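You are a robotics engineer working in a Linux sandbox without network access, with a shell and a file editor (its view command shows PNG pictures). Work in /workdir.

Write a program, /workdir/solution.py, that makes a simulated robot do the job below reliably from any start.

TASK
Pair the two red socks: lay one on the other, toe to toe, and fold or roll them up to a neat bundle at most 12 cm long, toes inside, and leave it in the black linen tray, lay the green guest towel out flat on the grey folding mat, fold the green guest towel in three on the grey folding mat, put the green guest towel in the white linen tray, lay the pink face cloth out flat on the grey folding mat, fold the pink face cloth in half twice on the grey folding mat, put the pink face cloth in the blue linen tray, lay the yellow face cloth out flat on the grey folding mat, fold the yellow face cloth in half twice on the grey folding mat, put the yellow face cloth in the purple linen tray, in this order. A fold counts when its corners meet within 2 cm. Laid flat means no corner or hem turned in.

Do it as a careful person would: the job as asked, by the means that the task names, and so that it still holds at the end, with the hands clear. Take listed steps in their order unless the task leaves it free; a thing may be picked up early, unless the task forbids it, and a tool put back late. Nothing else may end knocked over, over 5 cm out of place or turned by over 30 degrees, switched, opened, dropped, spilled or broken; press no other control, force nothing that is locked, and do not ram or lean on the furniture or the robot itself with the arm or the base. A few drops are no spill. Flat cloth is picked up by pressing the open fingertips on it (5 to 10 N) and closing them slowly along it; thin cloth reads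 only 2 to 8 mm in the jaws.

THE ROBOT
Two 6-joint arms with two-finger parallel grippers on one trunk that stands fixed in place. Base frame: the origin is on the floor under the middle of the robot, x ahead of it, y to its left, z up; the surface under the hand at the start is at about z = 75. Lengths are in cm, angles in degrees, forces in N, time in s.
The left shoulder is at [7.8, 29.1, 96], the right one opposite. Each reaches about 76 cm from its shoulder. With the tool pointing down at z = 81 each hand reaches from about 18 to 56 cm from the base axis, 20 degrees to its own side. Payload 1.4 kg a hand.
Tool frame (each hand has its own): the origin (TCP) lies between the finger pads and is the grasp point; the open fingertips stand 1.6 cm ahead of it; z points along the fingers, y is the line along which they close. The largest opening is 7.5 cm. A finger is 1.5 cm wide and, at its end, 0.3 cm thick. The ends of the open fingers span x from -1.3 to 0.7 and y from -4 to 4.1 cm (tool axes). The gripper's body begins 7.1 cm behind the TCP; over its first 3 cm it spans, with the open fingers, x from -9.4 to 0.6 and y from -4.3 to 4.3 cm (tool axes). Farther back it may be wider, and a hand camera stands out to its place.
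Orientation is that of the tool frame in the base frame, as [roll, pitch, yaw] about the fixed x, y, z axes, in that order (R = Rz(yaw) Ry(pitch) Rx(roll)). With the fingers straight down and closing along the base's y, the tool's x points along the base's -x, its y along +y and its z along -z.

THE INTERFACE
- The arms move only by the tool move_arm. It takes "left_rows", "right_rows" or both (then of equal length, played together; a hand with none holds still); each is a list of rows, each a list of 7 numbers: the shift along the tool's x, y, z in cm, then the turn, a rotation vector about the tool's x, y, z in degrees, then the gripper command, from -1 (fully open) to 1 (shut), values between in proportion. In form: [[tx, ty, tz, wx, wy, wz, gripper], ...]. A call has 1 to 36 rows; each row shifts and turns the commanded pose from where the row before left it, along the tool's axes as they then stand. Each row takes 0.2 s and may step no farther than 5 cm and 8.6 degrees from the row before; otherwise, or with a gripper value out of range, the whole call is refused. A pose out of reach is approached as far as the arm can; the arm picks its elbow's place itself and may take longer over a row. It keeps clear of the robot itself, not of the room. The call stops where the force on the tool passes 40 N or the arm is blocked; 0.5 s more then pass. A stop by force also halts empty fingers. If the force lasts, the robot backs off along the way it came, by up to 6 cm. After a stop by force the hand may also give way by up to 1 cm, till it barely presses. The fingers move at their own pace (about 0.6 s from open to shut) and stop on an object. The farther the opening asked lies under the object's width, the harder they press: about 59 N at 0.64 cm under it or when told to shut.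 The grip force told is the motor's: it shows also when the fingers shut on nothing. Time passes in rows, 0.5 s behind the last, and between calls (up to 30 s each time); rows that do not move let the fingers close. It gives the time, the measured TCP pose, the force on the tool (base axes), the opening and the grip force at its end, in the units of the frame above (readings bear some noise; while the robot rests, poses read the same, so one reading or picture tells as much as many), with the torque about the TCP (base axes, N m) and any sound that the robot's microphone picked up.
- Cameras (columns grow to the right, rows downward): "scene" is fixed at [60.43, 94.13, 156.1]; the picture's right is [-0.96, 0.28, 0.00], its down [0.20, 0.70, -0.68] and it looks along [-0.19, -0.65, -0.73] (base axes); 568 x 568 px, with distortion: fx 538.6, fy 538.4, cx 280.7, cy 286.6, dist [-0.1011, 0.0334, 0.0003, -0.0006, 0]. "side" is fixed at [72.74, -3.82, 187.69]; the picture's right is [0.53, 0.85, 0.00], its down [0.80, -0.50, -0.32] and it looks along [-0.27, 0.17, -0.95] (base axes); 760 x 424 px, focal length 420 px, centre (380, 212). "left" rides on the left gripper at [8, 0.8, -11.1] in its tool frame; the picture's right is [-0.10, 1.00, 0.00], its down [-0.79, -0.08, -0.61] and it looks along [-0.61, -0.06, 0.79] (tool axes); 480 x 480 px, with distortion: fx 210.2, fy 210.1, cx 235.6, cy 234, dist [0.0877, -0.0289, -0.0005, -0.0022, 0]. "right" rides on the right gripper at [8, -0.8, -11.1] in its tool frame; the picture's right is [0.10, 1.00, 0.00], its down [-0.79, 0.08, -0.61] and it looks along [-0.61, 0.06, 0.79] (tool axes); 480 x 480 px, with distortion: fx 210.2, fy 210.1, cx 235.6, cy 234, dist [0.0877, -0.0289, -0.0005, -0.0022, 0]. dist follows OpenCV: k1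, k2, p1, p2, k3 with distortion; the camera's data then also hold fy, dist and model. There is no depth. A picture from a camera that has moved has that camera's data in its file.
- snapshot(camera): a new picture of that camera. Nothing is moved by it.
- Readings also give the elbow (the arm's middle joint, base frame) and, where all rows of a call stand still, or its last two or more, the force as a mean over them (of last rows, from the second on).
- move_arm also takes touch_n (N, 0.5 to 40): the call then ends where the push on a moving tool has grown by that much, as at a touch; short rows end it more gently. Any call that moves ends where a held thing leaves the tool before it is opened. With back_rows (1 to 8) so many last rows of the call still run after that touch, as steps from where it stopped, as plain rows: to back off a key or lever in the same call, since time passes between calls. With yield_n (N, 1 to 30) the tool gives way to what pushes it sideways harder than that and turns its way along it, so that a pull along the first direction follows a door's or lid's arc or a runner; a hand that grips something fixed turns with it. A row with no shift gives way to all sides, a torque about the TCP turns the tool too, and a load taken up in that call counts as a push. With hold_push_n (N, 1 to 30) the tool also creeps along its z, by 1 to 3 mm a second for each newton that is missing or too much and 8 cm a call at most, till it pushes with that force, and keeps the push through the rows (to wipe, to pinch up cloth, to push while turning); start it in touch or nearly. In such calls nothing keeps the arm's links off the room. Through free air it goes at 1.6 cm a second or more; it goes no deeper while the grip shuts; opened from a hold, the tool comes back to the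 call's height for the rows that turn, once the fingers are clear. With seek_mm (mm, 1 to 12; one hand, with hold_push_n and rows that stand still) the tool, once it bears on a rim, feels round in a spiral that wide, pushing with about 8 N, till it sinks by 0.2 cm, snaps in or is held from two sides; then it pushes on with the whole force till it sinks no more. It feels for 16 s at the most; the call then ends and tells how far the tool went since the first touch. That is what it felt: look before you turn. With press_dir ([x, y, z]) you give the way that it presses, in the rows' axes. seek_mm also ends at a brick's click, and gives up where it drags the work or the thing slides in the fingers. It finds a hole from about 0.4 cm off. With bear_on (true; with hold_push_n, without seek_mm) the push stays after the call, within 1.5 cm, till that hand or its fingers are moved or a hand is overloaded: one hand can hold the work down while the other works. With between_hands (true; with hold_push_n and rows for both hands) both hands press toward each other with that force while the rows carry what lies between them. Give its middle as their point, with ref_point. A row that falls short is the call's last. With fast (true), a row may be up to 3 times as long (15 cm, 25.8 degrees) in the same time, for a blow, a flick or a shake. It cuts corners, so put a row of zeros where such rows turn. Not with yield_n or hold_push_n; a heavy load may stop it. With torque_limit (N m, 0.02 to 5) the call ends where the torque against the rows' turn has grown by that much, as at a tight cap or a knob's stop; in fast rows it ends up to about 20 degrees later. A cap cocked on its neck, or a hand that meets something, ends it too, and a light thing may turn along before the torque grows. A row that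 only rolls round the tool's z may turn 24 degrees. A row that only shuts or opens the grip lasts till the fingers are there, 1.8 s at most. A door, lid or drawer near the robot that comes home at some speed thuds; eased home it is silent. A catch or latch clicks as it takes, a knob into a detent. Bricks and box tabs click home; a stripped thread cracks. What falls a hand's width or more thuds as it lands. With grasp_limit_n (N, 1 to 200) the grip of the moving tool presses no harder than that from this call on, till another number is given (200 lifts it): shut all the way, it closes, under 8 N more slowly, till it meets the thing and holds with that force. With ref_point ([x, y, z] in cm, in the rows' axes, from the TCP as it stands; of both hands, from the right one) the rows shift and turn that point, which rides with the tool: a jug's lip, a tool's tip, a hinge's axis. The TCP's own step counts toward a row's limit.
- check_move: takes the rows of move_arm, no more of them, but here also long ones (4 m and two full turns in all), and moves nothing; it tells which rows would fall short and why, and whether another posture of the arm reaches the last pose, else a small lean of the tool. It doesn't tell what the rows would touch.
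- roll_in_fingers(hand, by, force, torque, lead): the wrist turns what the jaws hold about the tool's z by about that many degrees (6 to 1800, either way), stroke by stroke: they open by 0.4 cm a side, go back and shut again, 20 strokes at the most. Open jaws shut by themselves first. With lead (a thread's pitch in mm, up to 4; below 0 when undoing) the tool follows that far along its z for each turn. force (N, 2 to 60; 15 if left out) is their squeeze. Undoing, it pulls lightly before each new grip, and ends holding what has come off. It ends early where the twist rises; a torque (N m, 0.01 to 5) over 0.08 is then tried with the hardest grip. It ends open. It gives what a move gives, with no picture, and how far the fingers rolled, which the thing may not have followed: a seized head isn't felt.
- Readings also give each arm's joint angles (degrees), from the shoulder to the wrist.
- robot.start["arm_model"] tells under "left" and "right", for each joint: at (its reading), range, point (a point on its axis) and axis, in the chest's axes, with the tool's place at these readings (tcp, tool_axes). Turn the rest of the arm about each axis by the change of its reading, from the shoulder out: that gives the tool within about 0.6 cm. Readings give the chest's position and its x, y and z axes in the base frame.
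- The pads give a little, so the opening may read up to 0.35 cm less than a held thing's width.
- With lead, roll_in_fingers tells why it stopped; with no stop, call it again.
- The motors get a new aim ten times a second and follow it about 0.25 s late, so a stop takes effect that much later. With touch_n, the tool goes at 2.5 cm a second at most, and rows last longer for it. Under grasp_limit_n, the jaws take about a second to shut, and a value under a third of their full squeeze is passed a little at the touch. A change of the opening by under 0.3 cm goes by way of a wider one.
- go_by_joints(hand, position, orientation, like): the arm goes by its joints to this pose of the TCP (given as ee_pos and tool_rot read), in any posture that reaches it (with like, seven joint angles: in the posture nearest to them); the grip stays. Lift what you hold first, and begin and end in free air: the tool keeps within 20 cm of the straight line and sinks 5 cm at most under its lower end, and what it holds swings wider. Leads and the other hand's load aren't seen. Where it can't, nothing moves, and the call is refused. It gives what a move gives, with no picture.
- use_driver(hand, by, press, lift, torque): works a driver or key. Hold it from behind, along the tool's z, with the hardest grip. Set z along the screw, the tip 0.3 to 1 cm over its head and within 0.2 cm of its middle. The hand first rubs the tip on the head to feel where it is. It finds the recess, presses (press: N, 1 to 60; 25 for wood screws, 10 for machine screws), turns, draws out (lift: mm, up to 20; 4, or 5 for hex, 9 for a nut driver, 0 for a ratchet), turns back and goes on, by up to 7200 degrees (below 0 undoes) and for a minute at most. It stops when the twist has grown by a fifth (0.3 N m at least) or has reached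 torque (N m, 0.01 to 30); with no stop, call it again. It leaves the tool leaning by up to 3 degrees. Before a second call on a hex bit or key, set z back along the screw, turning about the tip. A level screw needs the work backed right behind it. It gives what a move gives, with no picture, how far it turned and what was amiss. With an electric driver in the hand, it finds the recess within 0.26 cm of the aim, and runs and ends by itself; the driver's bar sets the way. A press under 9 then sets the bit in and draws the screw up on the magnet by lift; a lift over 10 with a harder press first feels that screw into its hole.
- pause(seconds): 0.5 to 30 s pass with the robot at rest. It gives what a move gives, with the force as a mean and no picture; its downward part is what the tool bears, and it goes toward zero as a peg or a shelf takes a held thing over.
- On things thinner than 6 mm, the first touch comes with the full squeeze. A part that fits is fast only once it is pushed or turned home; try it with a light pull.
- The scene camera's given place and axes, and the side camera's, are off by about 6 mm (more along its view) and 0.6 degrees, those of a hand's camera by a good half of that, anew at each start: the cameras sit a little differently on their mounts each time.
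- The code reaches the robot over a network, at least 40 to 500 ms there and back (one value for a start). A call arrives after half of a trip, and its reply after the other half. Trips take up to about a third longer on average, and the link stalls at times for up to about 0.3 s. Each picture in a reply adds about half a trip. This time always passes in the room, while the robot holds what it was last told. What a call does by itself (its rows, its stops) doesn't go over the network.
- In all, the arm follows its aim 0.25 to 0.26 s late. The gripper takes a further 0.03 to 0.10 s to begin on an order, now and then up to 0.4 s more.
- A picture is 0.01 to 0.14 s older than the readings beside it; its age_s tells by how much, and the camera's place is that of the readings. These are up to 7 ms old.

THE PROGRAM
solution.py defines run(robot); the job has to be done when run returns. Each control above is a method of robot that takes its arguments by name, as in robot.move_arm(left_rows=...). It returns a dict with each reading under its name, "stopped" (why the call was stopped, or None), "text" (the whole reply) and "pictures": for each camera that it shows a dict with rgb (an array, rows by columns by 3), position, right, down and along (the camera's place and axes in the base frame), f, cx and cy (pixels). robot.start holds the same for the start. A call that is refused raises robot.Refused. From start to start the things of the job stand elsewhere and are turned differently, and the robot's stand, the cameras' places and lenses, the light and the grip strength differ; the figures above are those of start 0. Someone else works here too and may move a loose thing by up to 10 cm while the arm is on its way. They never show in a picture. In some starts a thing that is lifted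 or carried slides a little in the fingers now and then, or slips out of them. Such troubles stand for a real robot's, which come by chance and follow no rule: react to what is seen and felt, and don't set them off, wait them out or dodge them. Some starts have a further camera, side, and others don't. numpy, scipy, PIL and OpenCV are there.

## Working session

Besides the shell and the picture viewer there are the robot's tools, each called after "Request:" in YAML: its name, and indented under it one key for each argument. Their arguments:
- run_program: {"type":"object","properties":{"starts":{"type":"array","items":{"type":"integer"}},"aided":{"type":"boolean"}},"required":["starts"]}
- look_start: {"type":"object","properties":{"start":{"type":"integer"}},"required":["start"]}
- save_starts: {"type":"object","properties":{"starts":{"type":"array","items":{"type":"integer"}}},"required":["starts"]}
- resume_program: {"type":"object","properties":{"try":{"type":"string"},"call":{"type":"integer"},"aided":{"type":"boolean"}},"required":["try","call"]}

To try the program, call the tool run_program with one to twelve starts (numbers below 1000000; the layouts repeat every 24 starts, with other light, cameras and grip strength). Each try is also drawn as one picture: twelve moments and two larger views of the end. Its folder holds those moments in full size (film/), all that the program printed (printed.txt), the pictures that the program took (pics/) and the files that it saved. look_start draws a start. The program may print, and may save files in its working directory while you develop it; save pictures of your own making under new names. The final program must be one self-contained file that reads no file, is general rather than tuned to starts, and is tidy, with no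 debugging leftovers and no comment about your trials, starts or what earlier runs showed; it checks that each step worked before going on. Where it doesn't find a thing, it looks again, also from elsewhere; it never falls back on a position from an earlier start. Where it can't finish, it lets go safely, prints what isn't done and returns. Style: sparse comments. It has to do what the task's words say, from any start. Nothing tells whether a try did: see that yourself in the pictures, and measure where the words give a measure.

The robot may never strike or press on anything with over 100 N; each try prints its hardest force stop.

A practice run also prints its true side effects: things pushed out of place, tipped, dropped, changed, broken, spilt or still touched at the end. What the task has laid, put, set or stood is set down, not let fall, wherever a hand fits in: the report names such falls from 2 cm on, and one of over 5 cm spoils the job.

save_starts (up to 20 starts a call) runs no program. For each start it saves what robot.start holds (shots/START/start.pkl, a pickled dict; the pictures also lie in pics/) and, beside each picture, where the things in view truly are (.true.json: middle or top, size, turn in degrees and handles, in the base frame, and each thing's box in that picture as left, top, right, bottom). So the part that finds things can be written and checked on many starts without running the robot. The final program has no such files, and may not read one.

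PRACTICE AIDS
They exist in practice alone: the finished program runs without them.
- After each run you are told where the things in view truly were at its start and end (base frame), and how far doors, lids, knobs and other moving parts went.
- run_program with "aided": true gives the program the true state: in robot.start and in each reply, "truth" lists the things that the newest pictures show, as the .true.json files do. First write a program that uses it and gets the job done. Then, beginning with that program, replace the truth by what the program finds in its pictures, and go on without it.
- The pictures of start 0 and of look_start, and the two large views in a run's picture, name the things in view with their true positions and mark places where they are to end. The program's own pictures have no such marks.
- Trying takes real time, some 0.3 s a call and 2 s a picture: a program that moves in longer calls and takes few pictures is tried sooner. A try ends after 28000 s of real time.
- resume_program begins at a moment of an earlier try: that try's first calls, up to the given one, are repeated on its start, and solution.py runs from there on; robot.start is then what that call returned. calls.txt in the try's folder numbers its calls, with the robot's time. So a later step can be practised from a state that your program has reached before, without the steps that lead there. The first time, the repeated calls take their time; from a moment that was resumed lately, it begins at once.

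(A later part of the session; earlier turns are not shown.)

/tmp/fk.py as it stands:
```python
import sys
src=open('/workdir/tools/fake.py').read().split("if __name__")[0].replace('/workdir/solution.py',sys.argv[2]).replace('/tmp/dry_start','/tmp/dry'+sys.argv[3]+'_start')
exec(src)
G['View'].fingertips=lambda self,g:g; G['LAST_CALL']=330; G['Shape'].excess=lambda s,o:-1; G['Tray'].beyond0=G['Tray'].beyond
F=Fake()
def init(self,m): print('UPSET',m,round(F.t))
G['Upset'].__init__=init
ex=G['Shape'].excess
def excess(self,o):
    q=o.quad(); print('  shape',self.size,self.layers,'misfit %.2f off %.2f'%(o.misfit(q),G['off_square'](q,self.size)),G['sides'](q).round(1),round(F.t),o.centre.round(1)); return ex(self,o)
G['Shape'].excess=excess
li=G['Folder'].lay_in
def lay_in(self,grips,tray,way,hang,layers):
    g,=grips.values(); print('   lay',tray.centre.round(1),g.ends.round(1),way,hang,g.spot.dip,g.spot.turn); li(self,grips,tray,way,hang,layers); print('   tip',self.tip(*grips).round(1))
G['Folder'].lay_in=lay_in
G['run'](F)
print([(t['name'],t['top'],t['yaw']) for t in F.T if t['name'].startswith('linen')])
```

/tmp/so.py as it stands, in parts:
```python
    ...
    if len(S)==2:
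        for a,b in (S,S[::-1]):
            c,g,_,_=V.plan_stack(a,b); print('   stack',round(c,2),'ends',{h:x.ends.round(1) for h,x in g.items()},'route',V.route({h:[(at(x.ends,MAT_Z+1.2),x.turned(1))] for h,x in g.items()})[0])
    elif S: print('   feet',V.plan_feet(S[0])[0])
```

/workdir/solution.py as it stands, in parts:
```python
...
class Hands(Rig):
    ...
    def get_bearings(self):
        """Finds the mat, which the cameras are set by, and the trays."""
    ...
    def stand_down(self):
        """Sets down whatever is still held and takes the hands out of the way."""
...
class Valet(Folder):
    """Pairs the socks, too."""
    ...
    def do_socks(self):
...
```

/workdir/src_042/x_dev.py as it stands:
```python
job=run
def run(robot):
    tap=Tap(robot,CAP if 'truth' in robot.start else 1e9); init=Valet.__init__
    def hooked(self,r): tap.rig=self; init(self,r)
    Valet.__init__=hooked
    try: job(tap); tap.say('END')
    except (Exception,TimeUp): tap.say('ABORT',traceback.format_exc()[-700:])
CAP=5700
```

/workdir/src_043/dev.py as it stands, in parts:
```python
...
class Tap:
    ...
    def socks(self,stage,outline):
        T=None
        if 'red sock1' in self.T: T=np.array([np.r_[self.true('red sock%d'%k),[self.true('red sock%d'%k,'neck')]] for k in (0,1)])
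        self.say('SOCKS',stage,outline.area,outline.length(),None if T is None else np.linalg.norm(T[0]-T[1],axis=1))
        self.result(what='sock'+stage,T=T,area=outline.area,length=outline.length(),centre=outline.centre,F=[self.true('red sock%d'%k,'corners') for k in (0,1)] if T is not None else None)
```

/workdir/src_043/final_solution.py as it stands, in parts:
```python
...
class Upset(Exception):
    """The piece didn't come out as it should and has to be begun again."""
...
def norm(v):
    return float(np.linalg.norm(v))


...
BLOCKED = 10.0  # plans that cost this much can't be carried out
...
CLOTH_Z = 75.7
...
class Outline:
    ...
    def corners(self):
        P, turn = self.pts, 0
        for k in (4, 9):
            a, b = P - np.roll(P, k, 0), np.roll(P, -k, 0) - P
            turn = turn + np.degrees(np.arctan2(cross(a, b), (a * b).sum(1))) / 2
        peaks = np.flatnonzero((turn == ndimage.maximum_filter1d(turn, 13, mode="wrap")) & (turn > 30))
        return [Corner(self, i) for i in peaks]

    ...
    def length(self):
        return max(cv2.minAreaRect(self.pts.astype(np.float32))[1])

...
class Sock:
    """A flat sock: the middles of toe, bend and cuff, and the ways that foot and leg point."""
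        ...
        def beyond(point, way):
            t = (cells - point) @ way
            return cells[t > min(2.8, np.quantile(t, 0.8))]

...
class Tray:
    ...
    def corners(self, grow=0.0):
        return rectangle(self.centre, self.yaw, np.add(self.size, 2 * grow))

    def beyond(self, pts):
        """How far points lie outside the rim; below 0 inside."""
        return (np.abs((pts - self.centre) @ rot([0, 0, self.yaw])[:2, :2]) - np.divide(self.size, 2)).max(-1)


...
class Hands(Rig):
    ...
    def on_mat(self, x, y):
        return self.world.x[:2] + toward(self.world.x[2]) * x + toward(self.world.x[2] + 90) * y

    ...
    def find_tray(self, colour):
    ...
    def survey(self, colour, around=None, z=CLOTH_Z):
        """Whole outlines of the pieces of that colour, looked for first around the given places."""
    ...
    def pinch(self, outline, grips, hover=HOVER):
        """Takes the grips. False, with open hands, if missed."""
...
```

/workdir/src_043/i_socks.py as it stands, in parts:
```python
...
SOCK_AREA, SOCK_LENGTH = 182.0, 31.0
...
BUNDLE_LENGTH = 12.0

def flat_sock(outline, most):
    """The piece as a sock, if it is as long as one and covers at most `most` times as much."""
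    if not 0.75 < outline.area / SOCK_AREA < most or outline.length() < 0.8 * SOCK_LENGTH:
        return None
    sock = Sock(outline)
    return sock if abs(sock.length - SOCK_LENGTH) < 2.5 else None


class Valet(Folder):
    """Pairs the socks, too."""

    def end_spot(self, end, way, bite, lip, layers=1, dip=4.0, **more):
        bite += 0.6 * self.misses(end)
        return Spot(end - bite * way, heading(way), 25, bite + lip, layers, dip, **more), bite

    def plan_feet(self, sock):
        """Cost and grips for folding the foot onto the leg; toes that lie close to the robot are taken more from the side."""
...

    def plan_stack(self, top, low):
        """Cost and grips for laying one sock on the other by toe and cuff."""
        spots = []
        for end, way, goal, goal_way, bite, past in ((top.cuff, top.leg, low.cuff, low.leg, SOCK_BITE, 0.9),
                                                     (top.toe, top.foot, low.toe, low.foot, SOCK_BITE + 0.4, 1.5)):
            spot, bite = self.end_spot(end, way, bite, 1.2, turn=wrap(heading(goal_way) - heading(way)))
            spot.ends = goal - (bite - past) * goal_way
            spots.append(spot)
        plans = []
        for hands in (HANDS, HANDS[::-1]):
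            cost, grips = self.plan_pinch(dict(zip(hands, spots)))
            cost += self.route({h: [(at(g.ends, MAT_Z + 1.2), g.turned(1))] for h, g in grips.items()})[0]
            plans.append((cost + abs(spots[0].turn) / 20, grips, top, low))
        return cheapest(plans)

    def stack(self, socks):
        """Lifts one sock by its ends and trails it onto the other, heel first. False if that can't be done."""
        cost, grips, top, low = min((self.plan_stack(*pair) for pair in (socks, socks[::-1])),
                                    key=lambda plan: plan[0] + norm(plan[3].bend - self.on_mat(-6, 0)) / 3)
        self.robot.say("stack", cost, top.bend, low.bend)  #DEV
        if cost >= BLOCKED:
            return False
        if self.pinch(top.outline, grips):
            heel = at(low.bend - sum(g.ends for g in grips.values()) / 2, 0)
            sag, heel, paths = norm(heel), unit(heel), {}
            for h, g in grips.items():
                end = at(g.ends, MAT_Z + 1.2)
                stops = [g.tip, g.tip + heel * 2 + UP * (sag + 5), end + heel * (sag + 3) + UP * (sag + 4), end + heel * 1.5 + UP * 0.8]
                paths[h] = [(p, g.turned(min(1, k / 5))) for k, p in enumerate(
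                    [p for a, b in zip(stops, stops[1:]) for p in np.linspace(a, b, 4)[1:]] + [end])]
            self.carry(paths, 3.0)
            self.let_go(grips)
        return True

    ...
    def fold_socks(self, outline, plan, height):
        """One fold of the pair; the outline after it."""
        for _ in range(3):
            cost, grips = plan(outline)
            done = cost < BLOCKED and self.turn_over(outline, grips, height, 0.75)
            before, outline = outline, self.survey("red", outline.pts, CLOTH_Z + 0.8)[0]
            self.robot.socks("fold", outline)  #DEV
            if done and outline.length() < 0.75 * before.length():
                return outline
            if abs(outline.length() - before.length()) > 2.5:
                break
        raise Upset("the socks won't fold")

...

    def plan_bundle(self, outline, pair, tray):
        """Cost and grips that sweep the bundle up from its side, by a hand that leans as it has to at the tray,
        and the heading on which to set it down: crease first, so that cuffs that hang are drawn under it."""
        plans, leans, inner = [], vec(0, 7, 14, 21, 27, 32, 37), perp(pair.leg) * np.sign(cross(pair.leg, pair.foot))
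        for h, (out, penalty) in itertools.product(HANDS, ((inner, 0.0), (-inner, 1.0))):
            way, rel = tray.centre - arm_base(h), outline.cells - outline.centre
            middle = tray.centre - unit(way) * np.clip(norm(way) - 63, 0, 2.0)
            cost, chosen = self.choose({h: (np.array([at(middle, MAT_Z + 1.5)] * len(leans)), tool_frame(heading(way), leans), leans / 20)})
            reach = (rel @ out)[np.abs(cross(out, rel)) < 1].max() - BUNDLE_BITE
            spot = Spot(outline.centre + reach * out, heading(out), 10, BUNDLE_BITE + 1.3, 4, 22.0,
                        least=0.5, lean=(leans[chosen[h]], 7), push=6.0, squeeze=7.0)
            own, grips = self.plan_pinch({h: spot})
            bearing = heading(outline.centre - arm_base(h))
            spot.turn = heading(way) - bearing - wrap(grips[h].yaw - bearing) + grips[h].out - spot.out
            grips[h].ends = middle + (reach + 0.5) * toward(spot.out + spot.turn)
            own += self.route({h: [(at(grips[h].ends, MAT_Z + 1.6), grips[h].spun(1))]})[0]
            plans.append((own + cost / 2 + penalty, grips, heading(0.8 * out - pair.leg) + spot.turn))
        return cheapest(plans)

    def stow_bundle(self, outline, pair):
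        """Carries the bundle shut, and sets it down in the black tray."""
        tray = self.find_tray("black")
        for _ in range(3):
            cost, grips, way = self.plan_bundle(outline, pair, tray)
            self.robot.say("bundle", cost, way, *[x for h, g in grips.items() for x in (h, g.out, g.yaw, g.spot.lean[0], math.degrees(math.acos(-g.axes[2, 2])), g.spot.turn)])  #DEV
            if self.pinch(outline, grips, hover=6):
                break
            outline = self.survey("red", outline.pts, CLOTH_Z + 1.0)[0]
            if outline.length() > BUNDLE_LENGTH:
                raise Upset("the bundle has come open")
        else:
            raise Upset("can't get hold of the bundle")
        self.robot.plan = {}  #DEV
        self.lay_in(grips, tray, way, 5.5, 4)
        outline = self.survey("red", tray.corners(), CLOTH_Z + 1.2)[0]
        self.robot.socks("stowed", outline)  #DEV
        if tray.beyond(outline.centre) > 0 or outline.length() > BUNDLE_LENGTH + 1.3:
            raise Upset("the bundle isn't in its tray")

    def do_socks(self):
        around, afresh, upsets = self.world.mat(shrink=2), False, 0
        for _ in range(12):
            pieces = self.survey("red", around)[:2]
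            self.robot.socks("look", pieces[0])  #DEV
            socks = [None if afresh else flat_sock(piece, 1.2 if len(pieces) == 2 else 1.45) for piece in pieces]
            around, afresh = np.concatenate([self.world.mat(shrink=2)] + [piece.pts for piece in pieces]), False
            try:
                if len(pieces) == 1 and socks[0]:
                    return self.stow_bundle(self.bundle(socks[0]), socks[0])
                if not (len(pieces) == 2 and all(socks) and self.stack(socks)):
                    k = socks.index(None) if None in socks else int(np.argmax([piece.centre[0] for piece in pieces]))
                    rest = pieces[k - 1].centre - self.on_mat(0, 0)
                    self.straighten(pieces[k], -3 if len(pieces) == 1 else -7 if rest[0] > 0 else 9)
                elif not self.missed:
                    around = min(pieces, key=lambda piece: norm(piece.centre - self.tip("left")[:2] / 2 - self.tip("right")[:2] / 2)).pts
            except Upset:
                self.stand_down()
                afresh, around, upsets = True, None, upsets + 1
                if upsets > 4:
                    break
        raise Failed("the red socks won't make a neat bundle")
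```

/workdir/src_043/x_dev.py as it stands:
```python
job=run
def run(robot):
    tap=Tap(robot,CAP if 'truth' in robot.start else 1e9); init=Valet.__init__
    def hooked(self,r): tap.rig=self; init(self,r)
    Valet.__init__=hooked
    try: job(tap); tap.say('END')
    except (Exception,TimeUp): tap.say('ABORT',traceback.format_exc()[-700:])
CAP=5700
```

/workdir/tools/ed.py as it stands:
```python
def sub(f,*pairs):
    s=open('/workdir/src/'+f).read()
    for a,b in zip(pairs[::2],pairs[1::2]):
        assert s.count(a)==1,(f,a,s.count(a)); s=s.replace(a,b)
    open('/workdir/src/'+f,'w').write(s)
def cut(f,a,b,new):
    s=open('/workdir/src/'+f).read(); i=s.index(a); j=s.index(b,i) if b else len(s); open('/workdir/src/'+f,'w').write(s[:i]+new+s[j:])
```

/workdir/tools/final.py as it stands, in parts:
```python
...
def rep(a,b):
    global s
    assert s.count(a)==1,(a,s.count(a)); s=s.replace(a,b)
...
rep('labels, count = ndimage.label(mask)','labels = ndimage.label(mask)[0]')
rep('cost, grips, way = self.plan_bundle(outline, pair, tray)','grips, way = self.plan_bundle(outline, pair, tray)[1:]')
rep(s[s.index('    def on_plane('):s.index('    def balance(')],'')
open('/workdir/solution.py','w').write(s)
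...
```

```bash
cd /workdir; export OMP_NUM_THREADS=1; cat > /tmp/e3.py <<'EOF'
exec(open('/workdir/tools/ed.py').read())
cut('i_socks.py','def flat_sock(','class Valet','''def flat_sock(outline, most, slack):
    """The piece as a sock, if it is as long as one, but for `slack`, and covers at most `most` times as much."""
    if not 0.75 < outline.area / SOCK_AREA < most or outline.length() < 0.8 * SOCK_LENGTH - slack:
        return None
    sock = Sock(outline)
    return sock if -2.5 - slack < sock.length - SOCK_LENGTH < 2.5 else None


''')
sub('i_socks.py',
'''    def plan_stack(self, top, low):
        """Cost and grips for laying one sock on the other by toe and cuff."""''','''    def plan_stack(self, top, low, deeper):
        """Cost and grips for laying one sock on the other by cuff and toe, which is taken `deeper` than it need be."""''',
'SOCK_BITE + 0.4, 1.5)):','SOCK_BITE + 0.4 + deeper, 1.5)):',
'''        cost, grips, top, low = min((self.plan_stack(*pair) for pair in (socks, socks[::-1])),
                                    key=lambda plan: plan[0] + norm(plan[3].bend - self.on_mat(-6, 0)) / 3)
        self.robot.say("stack", cost, top.bend, low.bend)  #DEV
        if cost >= BLOCKED:
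            return False
''','''        for deeper in (0.0, 1.0, 2.0, 3.0):
            cost, grips, top, low = min((self.plan_stack(*pair, deeper) for pair in (socks, socks[::-1])),
                                        key=lambda plan: plan[0] + norm(plan[3].bend - self.on_mat(-6, 0)) / 3)
            if cost < BLOCKED:
                break
        else:
            return False
''',
'if abs(outline.length() - before.length()) > 2.5:','if abs(outline.length() - before.length()) > 0.16 * before.length():',
'def plan_bundle(self, outline, pair, tray):','def plan_bundle(self, outline, pair, tray, squeeze):',
'push=6.0, squeeze=7.0)','push=6.0, squeeze=squeeze)',
'for _ in range(12):','for turn in range(12):',
'1.2 if len(pieces) == 2 else 1.45) for piece','1.2 if len(pieces) == 2 else 1.45, min(turn, 3)) for piece')
cut('i_socks.py','    def stow_bundle(','    def do_socks','''    def stow_bundle(self, outline, pair):
        """Carries the bundle shut, and sets it down in the black tray; one that gets away is held harder."""
        tray = self.find_tray("black")
        for squeeze in (7.0, 10.0, 14.0, 14.0):
            (grips, way), around = self.plan_bundle(outline, pair, tray, squeeze)[1:], outline.pts
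            if self.pinch(outline, grips, hover=6):
                self.lay_in(grips, tray, way, 5.5, 4)
                around = tray.corners()
            outline = self.survey("red", around, CLOTH_Z + 1.2)[0]
            if outline.length() > BUNDLE_LENGTH + 1.3:
                raise Upset("the bundle has come open")
            if tray.beyond(outline.centre) <= 0:
                return
        raise Upset("the bundle isn't in its tray")

''')
s=open('/workdir/tools/final.py').read()
s=s.replace("rep('cost, grips, way = self.plan_bundle(outline, pair, tray)','grips, way = self.plan_bundle(outline, pair, tray)[1:]')\n","")
open('/workdir/tools/final.py','w').write(s)
EOF
python3 /tmp/e3.py; python3 tools/final.py; cp solution.py /workdir/final_044.py; diff src_043/final_solution.py solution.py
cat >> /tmp/so.py <<'EOF'
EOF
sed -i 's/for a,b in (S,S\[::-1\]):/for a,b,dp in [(*p,dp) for dp in (0,1,2) for p in (S,S[::-1])]:/; s/V.plan_stack(a,b)/V.plan_stack(a,b,dp)/' /tmp/so.py
(timeout 100 python3 -u /tmp/fk.py 227 /workdir/solution.py a > /tmp/f0.txt 2>&1 &); python3 /tmp/so.py 227 2; sleep 20; head -5 /tmp/f0.txt | cut -c1-200
```

```text
1804 lines; robot uses: ['move_arm', 'snapshot', 'start'] longest 149
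1623,1625c1623,1625
< def flat_sock(outline, most):
<     """The piece as a sock, if it is as long as one and covers at most `most` times as much."""
<     if not 0.75 < outline.area / SOCK_AREA < most or outline.length() < 0.8 * SOCK_LENGTH:
---
> def flat_sock(outline, most, slack):
>     """The piece as a sock, if it is as long as one, but for `slack`, and covers at most `most` times as much."""
>     if not 0.75 < outline.area / SOCK_AREA < most or outline.length() < 0.8 * SOCK_LENGTH - slack:
1628c1628
<     return sock if abs(sock.length - SOCK_LENGTH) < 2.5 else None
---
>     return sock if -2.5 - slack < sock.length - SOCK_LENGTH < 2.5 else None
1650,1651c1650,1651
<     def plan_stack(self, top, low):
<         """Cost and grips for laying one sock on the other by toe and cuff."""
---
>     def plan_stack(self, top, low, deeper):
>         """Cost and grips for laying one sock on the other by cuff and toe, which is taken `deeper` than it need be."""
1654c1654
<                                                      (top.toe, top.foot, low.toe, low.foot, SOCK_BITE + 0.4, 1.5)):
---
>                                                      (top.toe, top.foot, low.toe, low.foot, SOCK_BITE + 0.4 + deeper, 1.5)):
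1667,1669c1667,1672
<         cost, grips, top, low = min((self.plan_stack(*pair) for pair in (socks, socks[::-1])),
<                                     key=lambda plan: plan[0] + norm(plan[3].bend - self.on_mat(-6, 0)) / 3)
<         if cost >= BLOCKED:
---
>         for deeper in (0.0, 1.0, 2.0, 3.0):
>             cost, grips, top, low = min((self.plan_stack(*pair, deeper) for pair in (socks, socks[::-1])),
>                                         key=lambda plan: plan[0] + norm(plan[3].bend - self.on_mat(-6, 0)) / 3)
>             if cost < BLOCKED:
>                 break
>         else:
1703c1706
<             if abs(outline.length() - before.length()) > 2.5:
---
>             if abs(outline.length() - before.length()) > 0.16 * before.length():
1721c1724
<     def plan_bundle(self, outline, pair, tray):
---
>     def plan_bundle(self, outline, pair, tray, squeeze):
1731c1734
<                         least=0.5, lean=(leans[chosen[h]], 7), push=6.0, squeeze=7.0)
---
>                         least=0.5, lean=(leans[chosen[h]], 7), push=6.0, squeeze=squeeze)
1741c1744
<         """Carries the bundle shut, and sets it down in the black tray."""
---
>         """Carries the bundle shut, and sets it down in the black tray; one that gets away is held harder."""
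1743,1744c1746,1747
<         for _ in range(3):
<             grips, way = self.plan_bundle(outline, pair, tray)[1:]
---
>         for squeeze in (7.0, 10.0, 14.0, 14.0):
>             (grips, way), around = self.plan_bundle(outline, pair, tray, squeeze)[1:], outline.pts
1746,1748c1749,1752
<                 break
<             outline = self.survey("red", outline.pts, CLOTH_Z + 1.0)[0]
<             if outline.length() > BUNDLE_LENGTH:
---
>                 self.lay_in(grips, tray, way, 5.5, 4)
>                 around = tray.corners()
>             outline = self.survey("red", around, CLOTH_Z + 1.2)[0]
>             if outline.length() > BUNDLE_LENGTH + 1.3:
1750,1755c1754,1756
<         else:
<             raise Upset("can't get hold of the bundle")
<         self.lay_in(grips, tray, way, 5.5, 4)
<         outline = self.survey("red", tray.corners(), CLOTH_Z + 1.2)[0]
<         if tray.beyond(outline.centre) > 0 or outline.length() > BUNDLE_LENGTH + 1.3:
<             raise Upset("the bundle isn't in its tray")
---
>             if tray.beyond(outline.centre) <= 0:
>                 return
>         raise Upset("the bundle isn't in its tray")
1759c1760
<         for _ in range(12):
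---
>         for turn in range(12):
1761c1762
<             socks = [None if afresh else flat_sock(piece, 1.2 if len(pieces) == 2 else 1.45) for piece in pieces]
---
>             socks = [None if afresh else flat_sock(piece, 1.2 if len(pieces) == 2 else 1.45, min(turn, 3)) for piece in pieces]
227 2
   area 1.02 len 28.8 socklen 31.2 hidden 0 toe [17.  -7.3] bend [28.6  3. ] cuff [27.5 18.6]
   area 1.00 len 28.6 socklen 31.0 hidden 0 toe [36.3 -9.8] bend [45.5  2.6] cuff [41.4 17.6]
   stack 16.68 ends {'left': array([41.6, 16.5]), 'right': array([36.8, -9.1])} route 0.0
   stack 14.53 ends {'left': array([27.6, 17.5]), 'right': array([17.7, -6.7])} route 13.629107277899124
   stack 13.92 ends {'left': array([41.6, 16.5]), 'right': array([37.4, -8.3])} route 0.0
   stack 2.57 ends {'left': array([27.6, 17.5]), 'right': array([18.4, -6.1])} route 1.6843739896571233
   stack 2.06 ends {'left': array([41.6, 16.5]), 'right': array([38. , -7.5])} route 0.0
   stack 1.83 ends {'left': array([27.6, 17.5]), 'right': array([19.2, -5.4])} route 0.9633327891427719
   lay [68.8 47.3] [67.2 45.4] 54.05039873209216 5.5 22.0 106.10361574097124
   tip [66.7 47.4 82.3]
  shape (26.3, 25.5) 2 misfit 0.43 off 1.45 [24.4 24.9 24.4 24.9] 146 [37.9  2.7]
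  shape (26.1, 13.2) 3 misfit 0.46 off 1.72 [12.4 24.4 13.  24.6] 177 [37.8 -3.2]
   lay [33.5 38.8] [24.5 38.9] 181.33055476888393 20.277956091532385 16.0 4.198696193448569
```

```bash
cd /workdir; grep -n "time\." src/dev.py src/x_dev.py | cut -c1-200; cp final_044.py solution.py; cat >> solution.py <<'EOF'


import time
class Capped:
    def __init__(self, robot): self.r, self.t0, self.start, self.Refused = robot, time.time(), robot.start, robot.Refused
    def check(self):
        if time.time() - self.t0 > 1950: raise RuntimeError("real-time cap of the sock trial")
    def move_arm(self, **k):
        self.check(); r = self.r.move_arm(**k)
        if r["stopped"]: print("  stop", round(r["time_s"]), r["stopped"][:70])
        return r
    def snapshot(self, **k):
        self.check(); return self.r.snapshot(**k)

def run(robot):
    v = Valet(Capped(robot))
    Upset.__init__ = lambda s, m: print("UPSET", m, round(v.now["time_s"]))
    for name in ("stack", "straighten", "fold_socks", "lay_in"):
        def told(*a, f=getattr(v, name), name=name):
            print(name, round(v.now["time_s"]), end="; "); return f(*a)
        setattr(v, name, told)
    v.get_bearings(); v.do_socks(); v.stand_down()
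    print("SOCKS DONE", round(v.now["time_s"]), round(time.time() - v.robot.t0))
    raise RuntimeError("sock trial only")
EOF
python3 -c "import ast;ast.parse(open('solution.py').read())"; export OMP_NUM_THREADS=1; timeout 60 python3 -u /tmp/fk.py 227 /workdir/solution.py a 2>&1 | cut -c1-150 | tail -8
```

```text
src/dev.py:22:        self.r=robot; self.start=robot.start; self.Refused=robot.Refused; self.t0=time.time(); self.time=robot.start.get('time_s',0); self.cap=cap
src/dev.py:34:            if time.time()-self.t0>self.cap: raise TimeUp()
src/dev.py:38:            pickle.dump((name,kw,{k:v for k,v in r.items() if k!='pictures'},time.time()-self.t0),self.f); self.f.flush()
src/dev.py:46:        print('[#%d %.0f/%.0f]'%(self.n,self.time,time.time()-self.t0),*[str(f(x)).replace(', ',',') for x in a],file=self.out,flush=True)
   tip [66.7 47.4 82.3]
SOCKS DONE 88 2
Traceback (most recent call last):
  File "/tmp/fk.py", line 16, in <module>
    G['run'](F)
    ~~~~~~~~^^^
  File "<string>", line 1827, in run
RuntimeError: sock trial only
```

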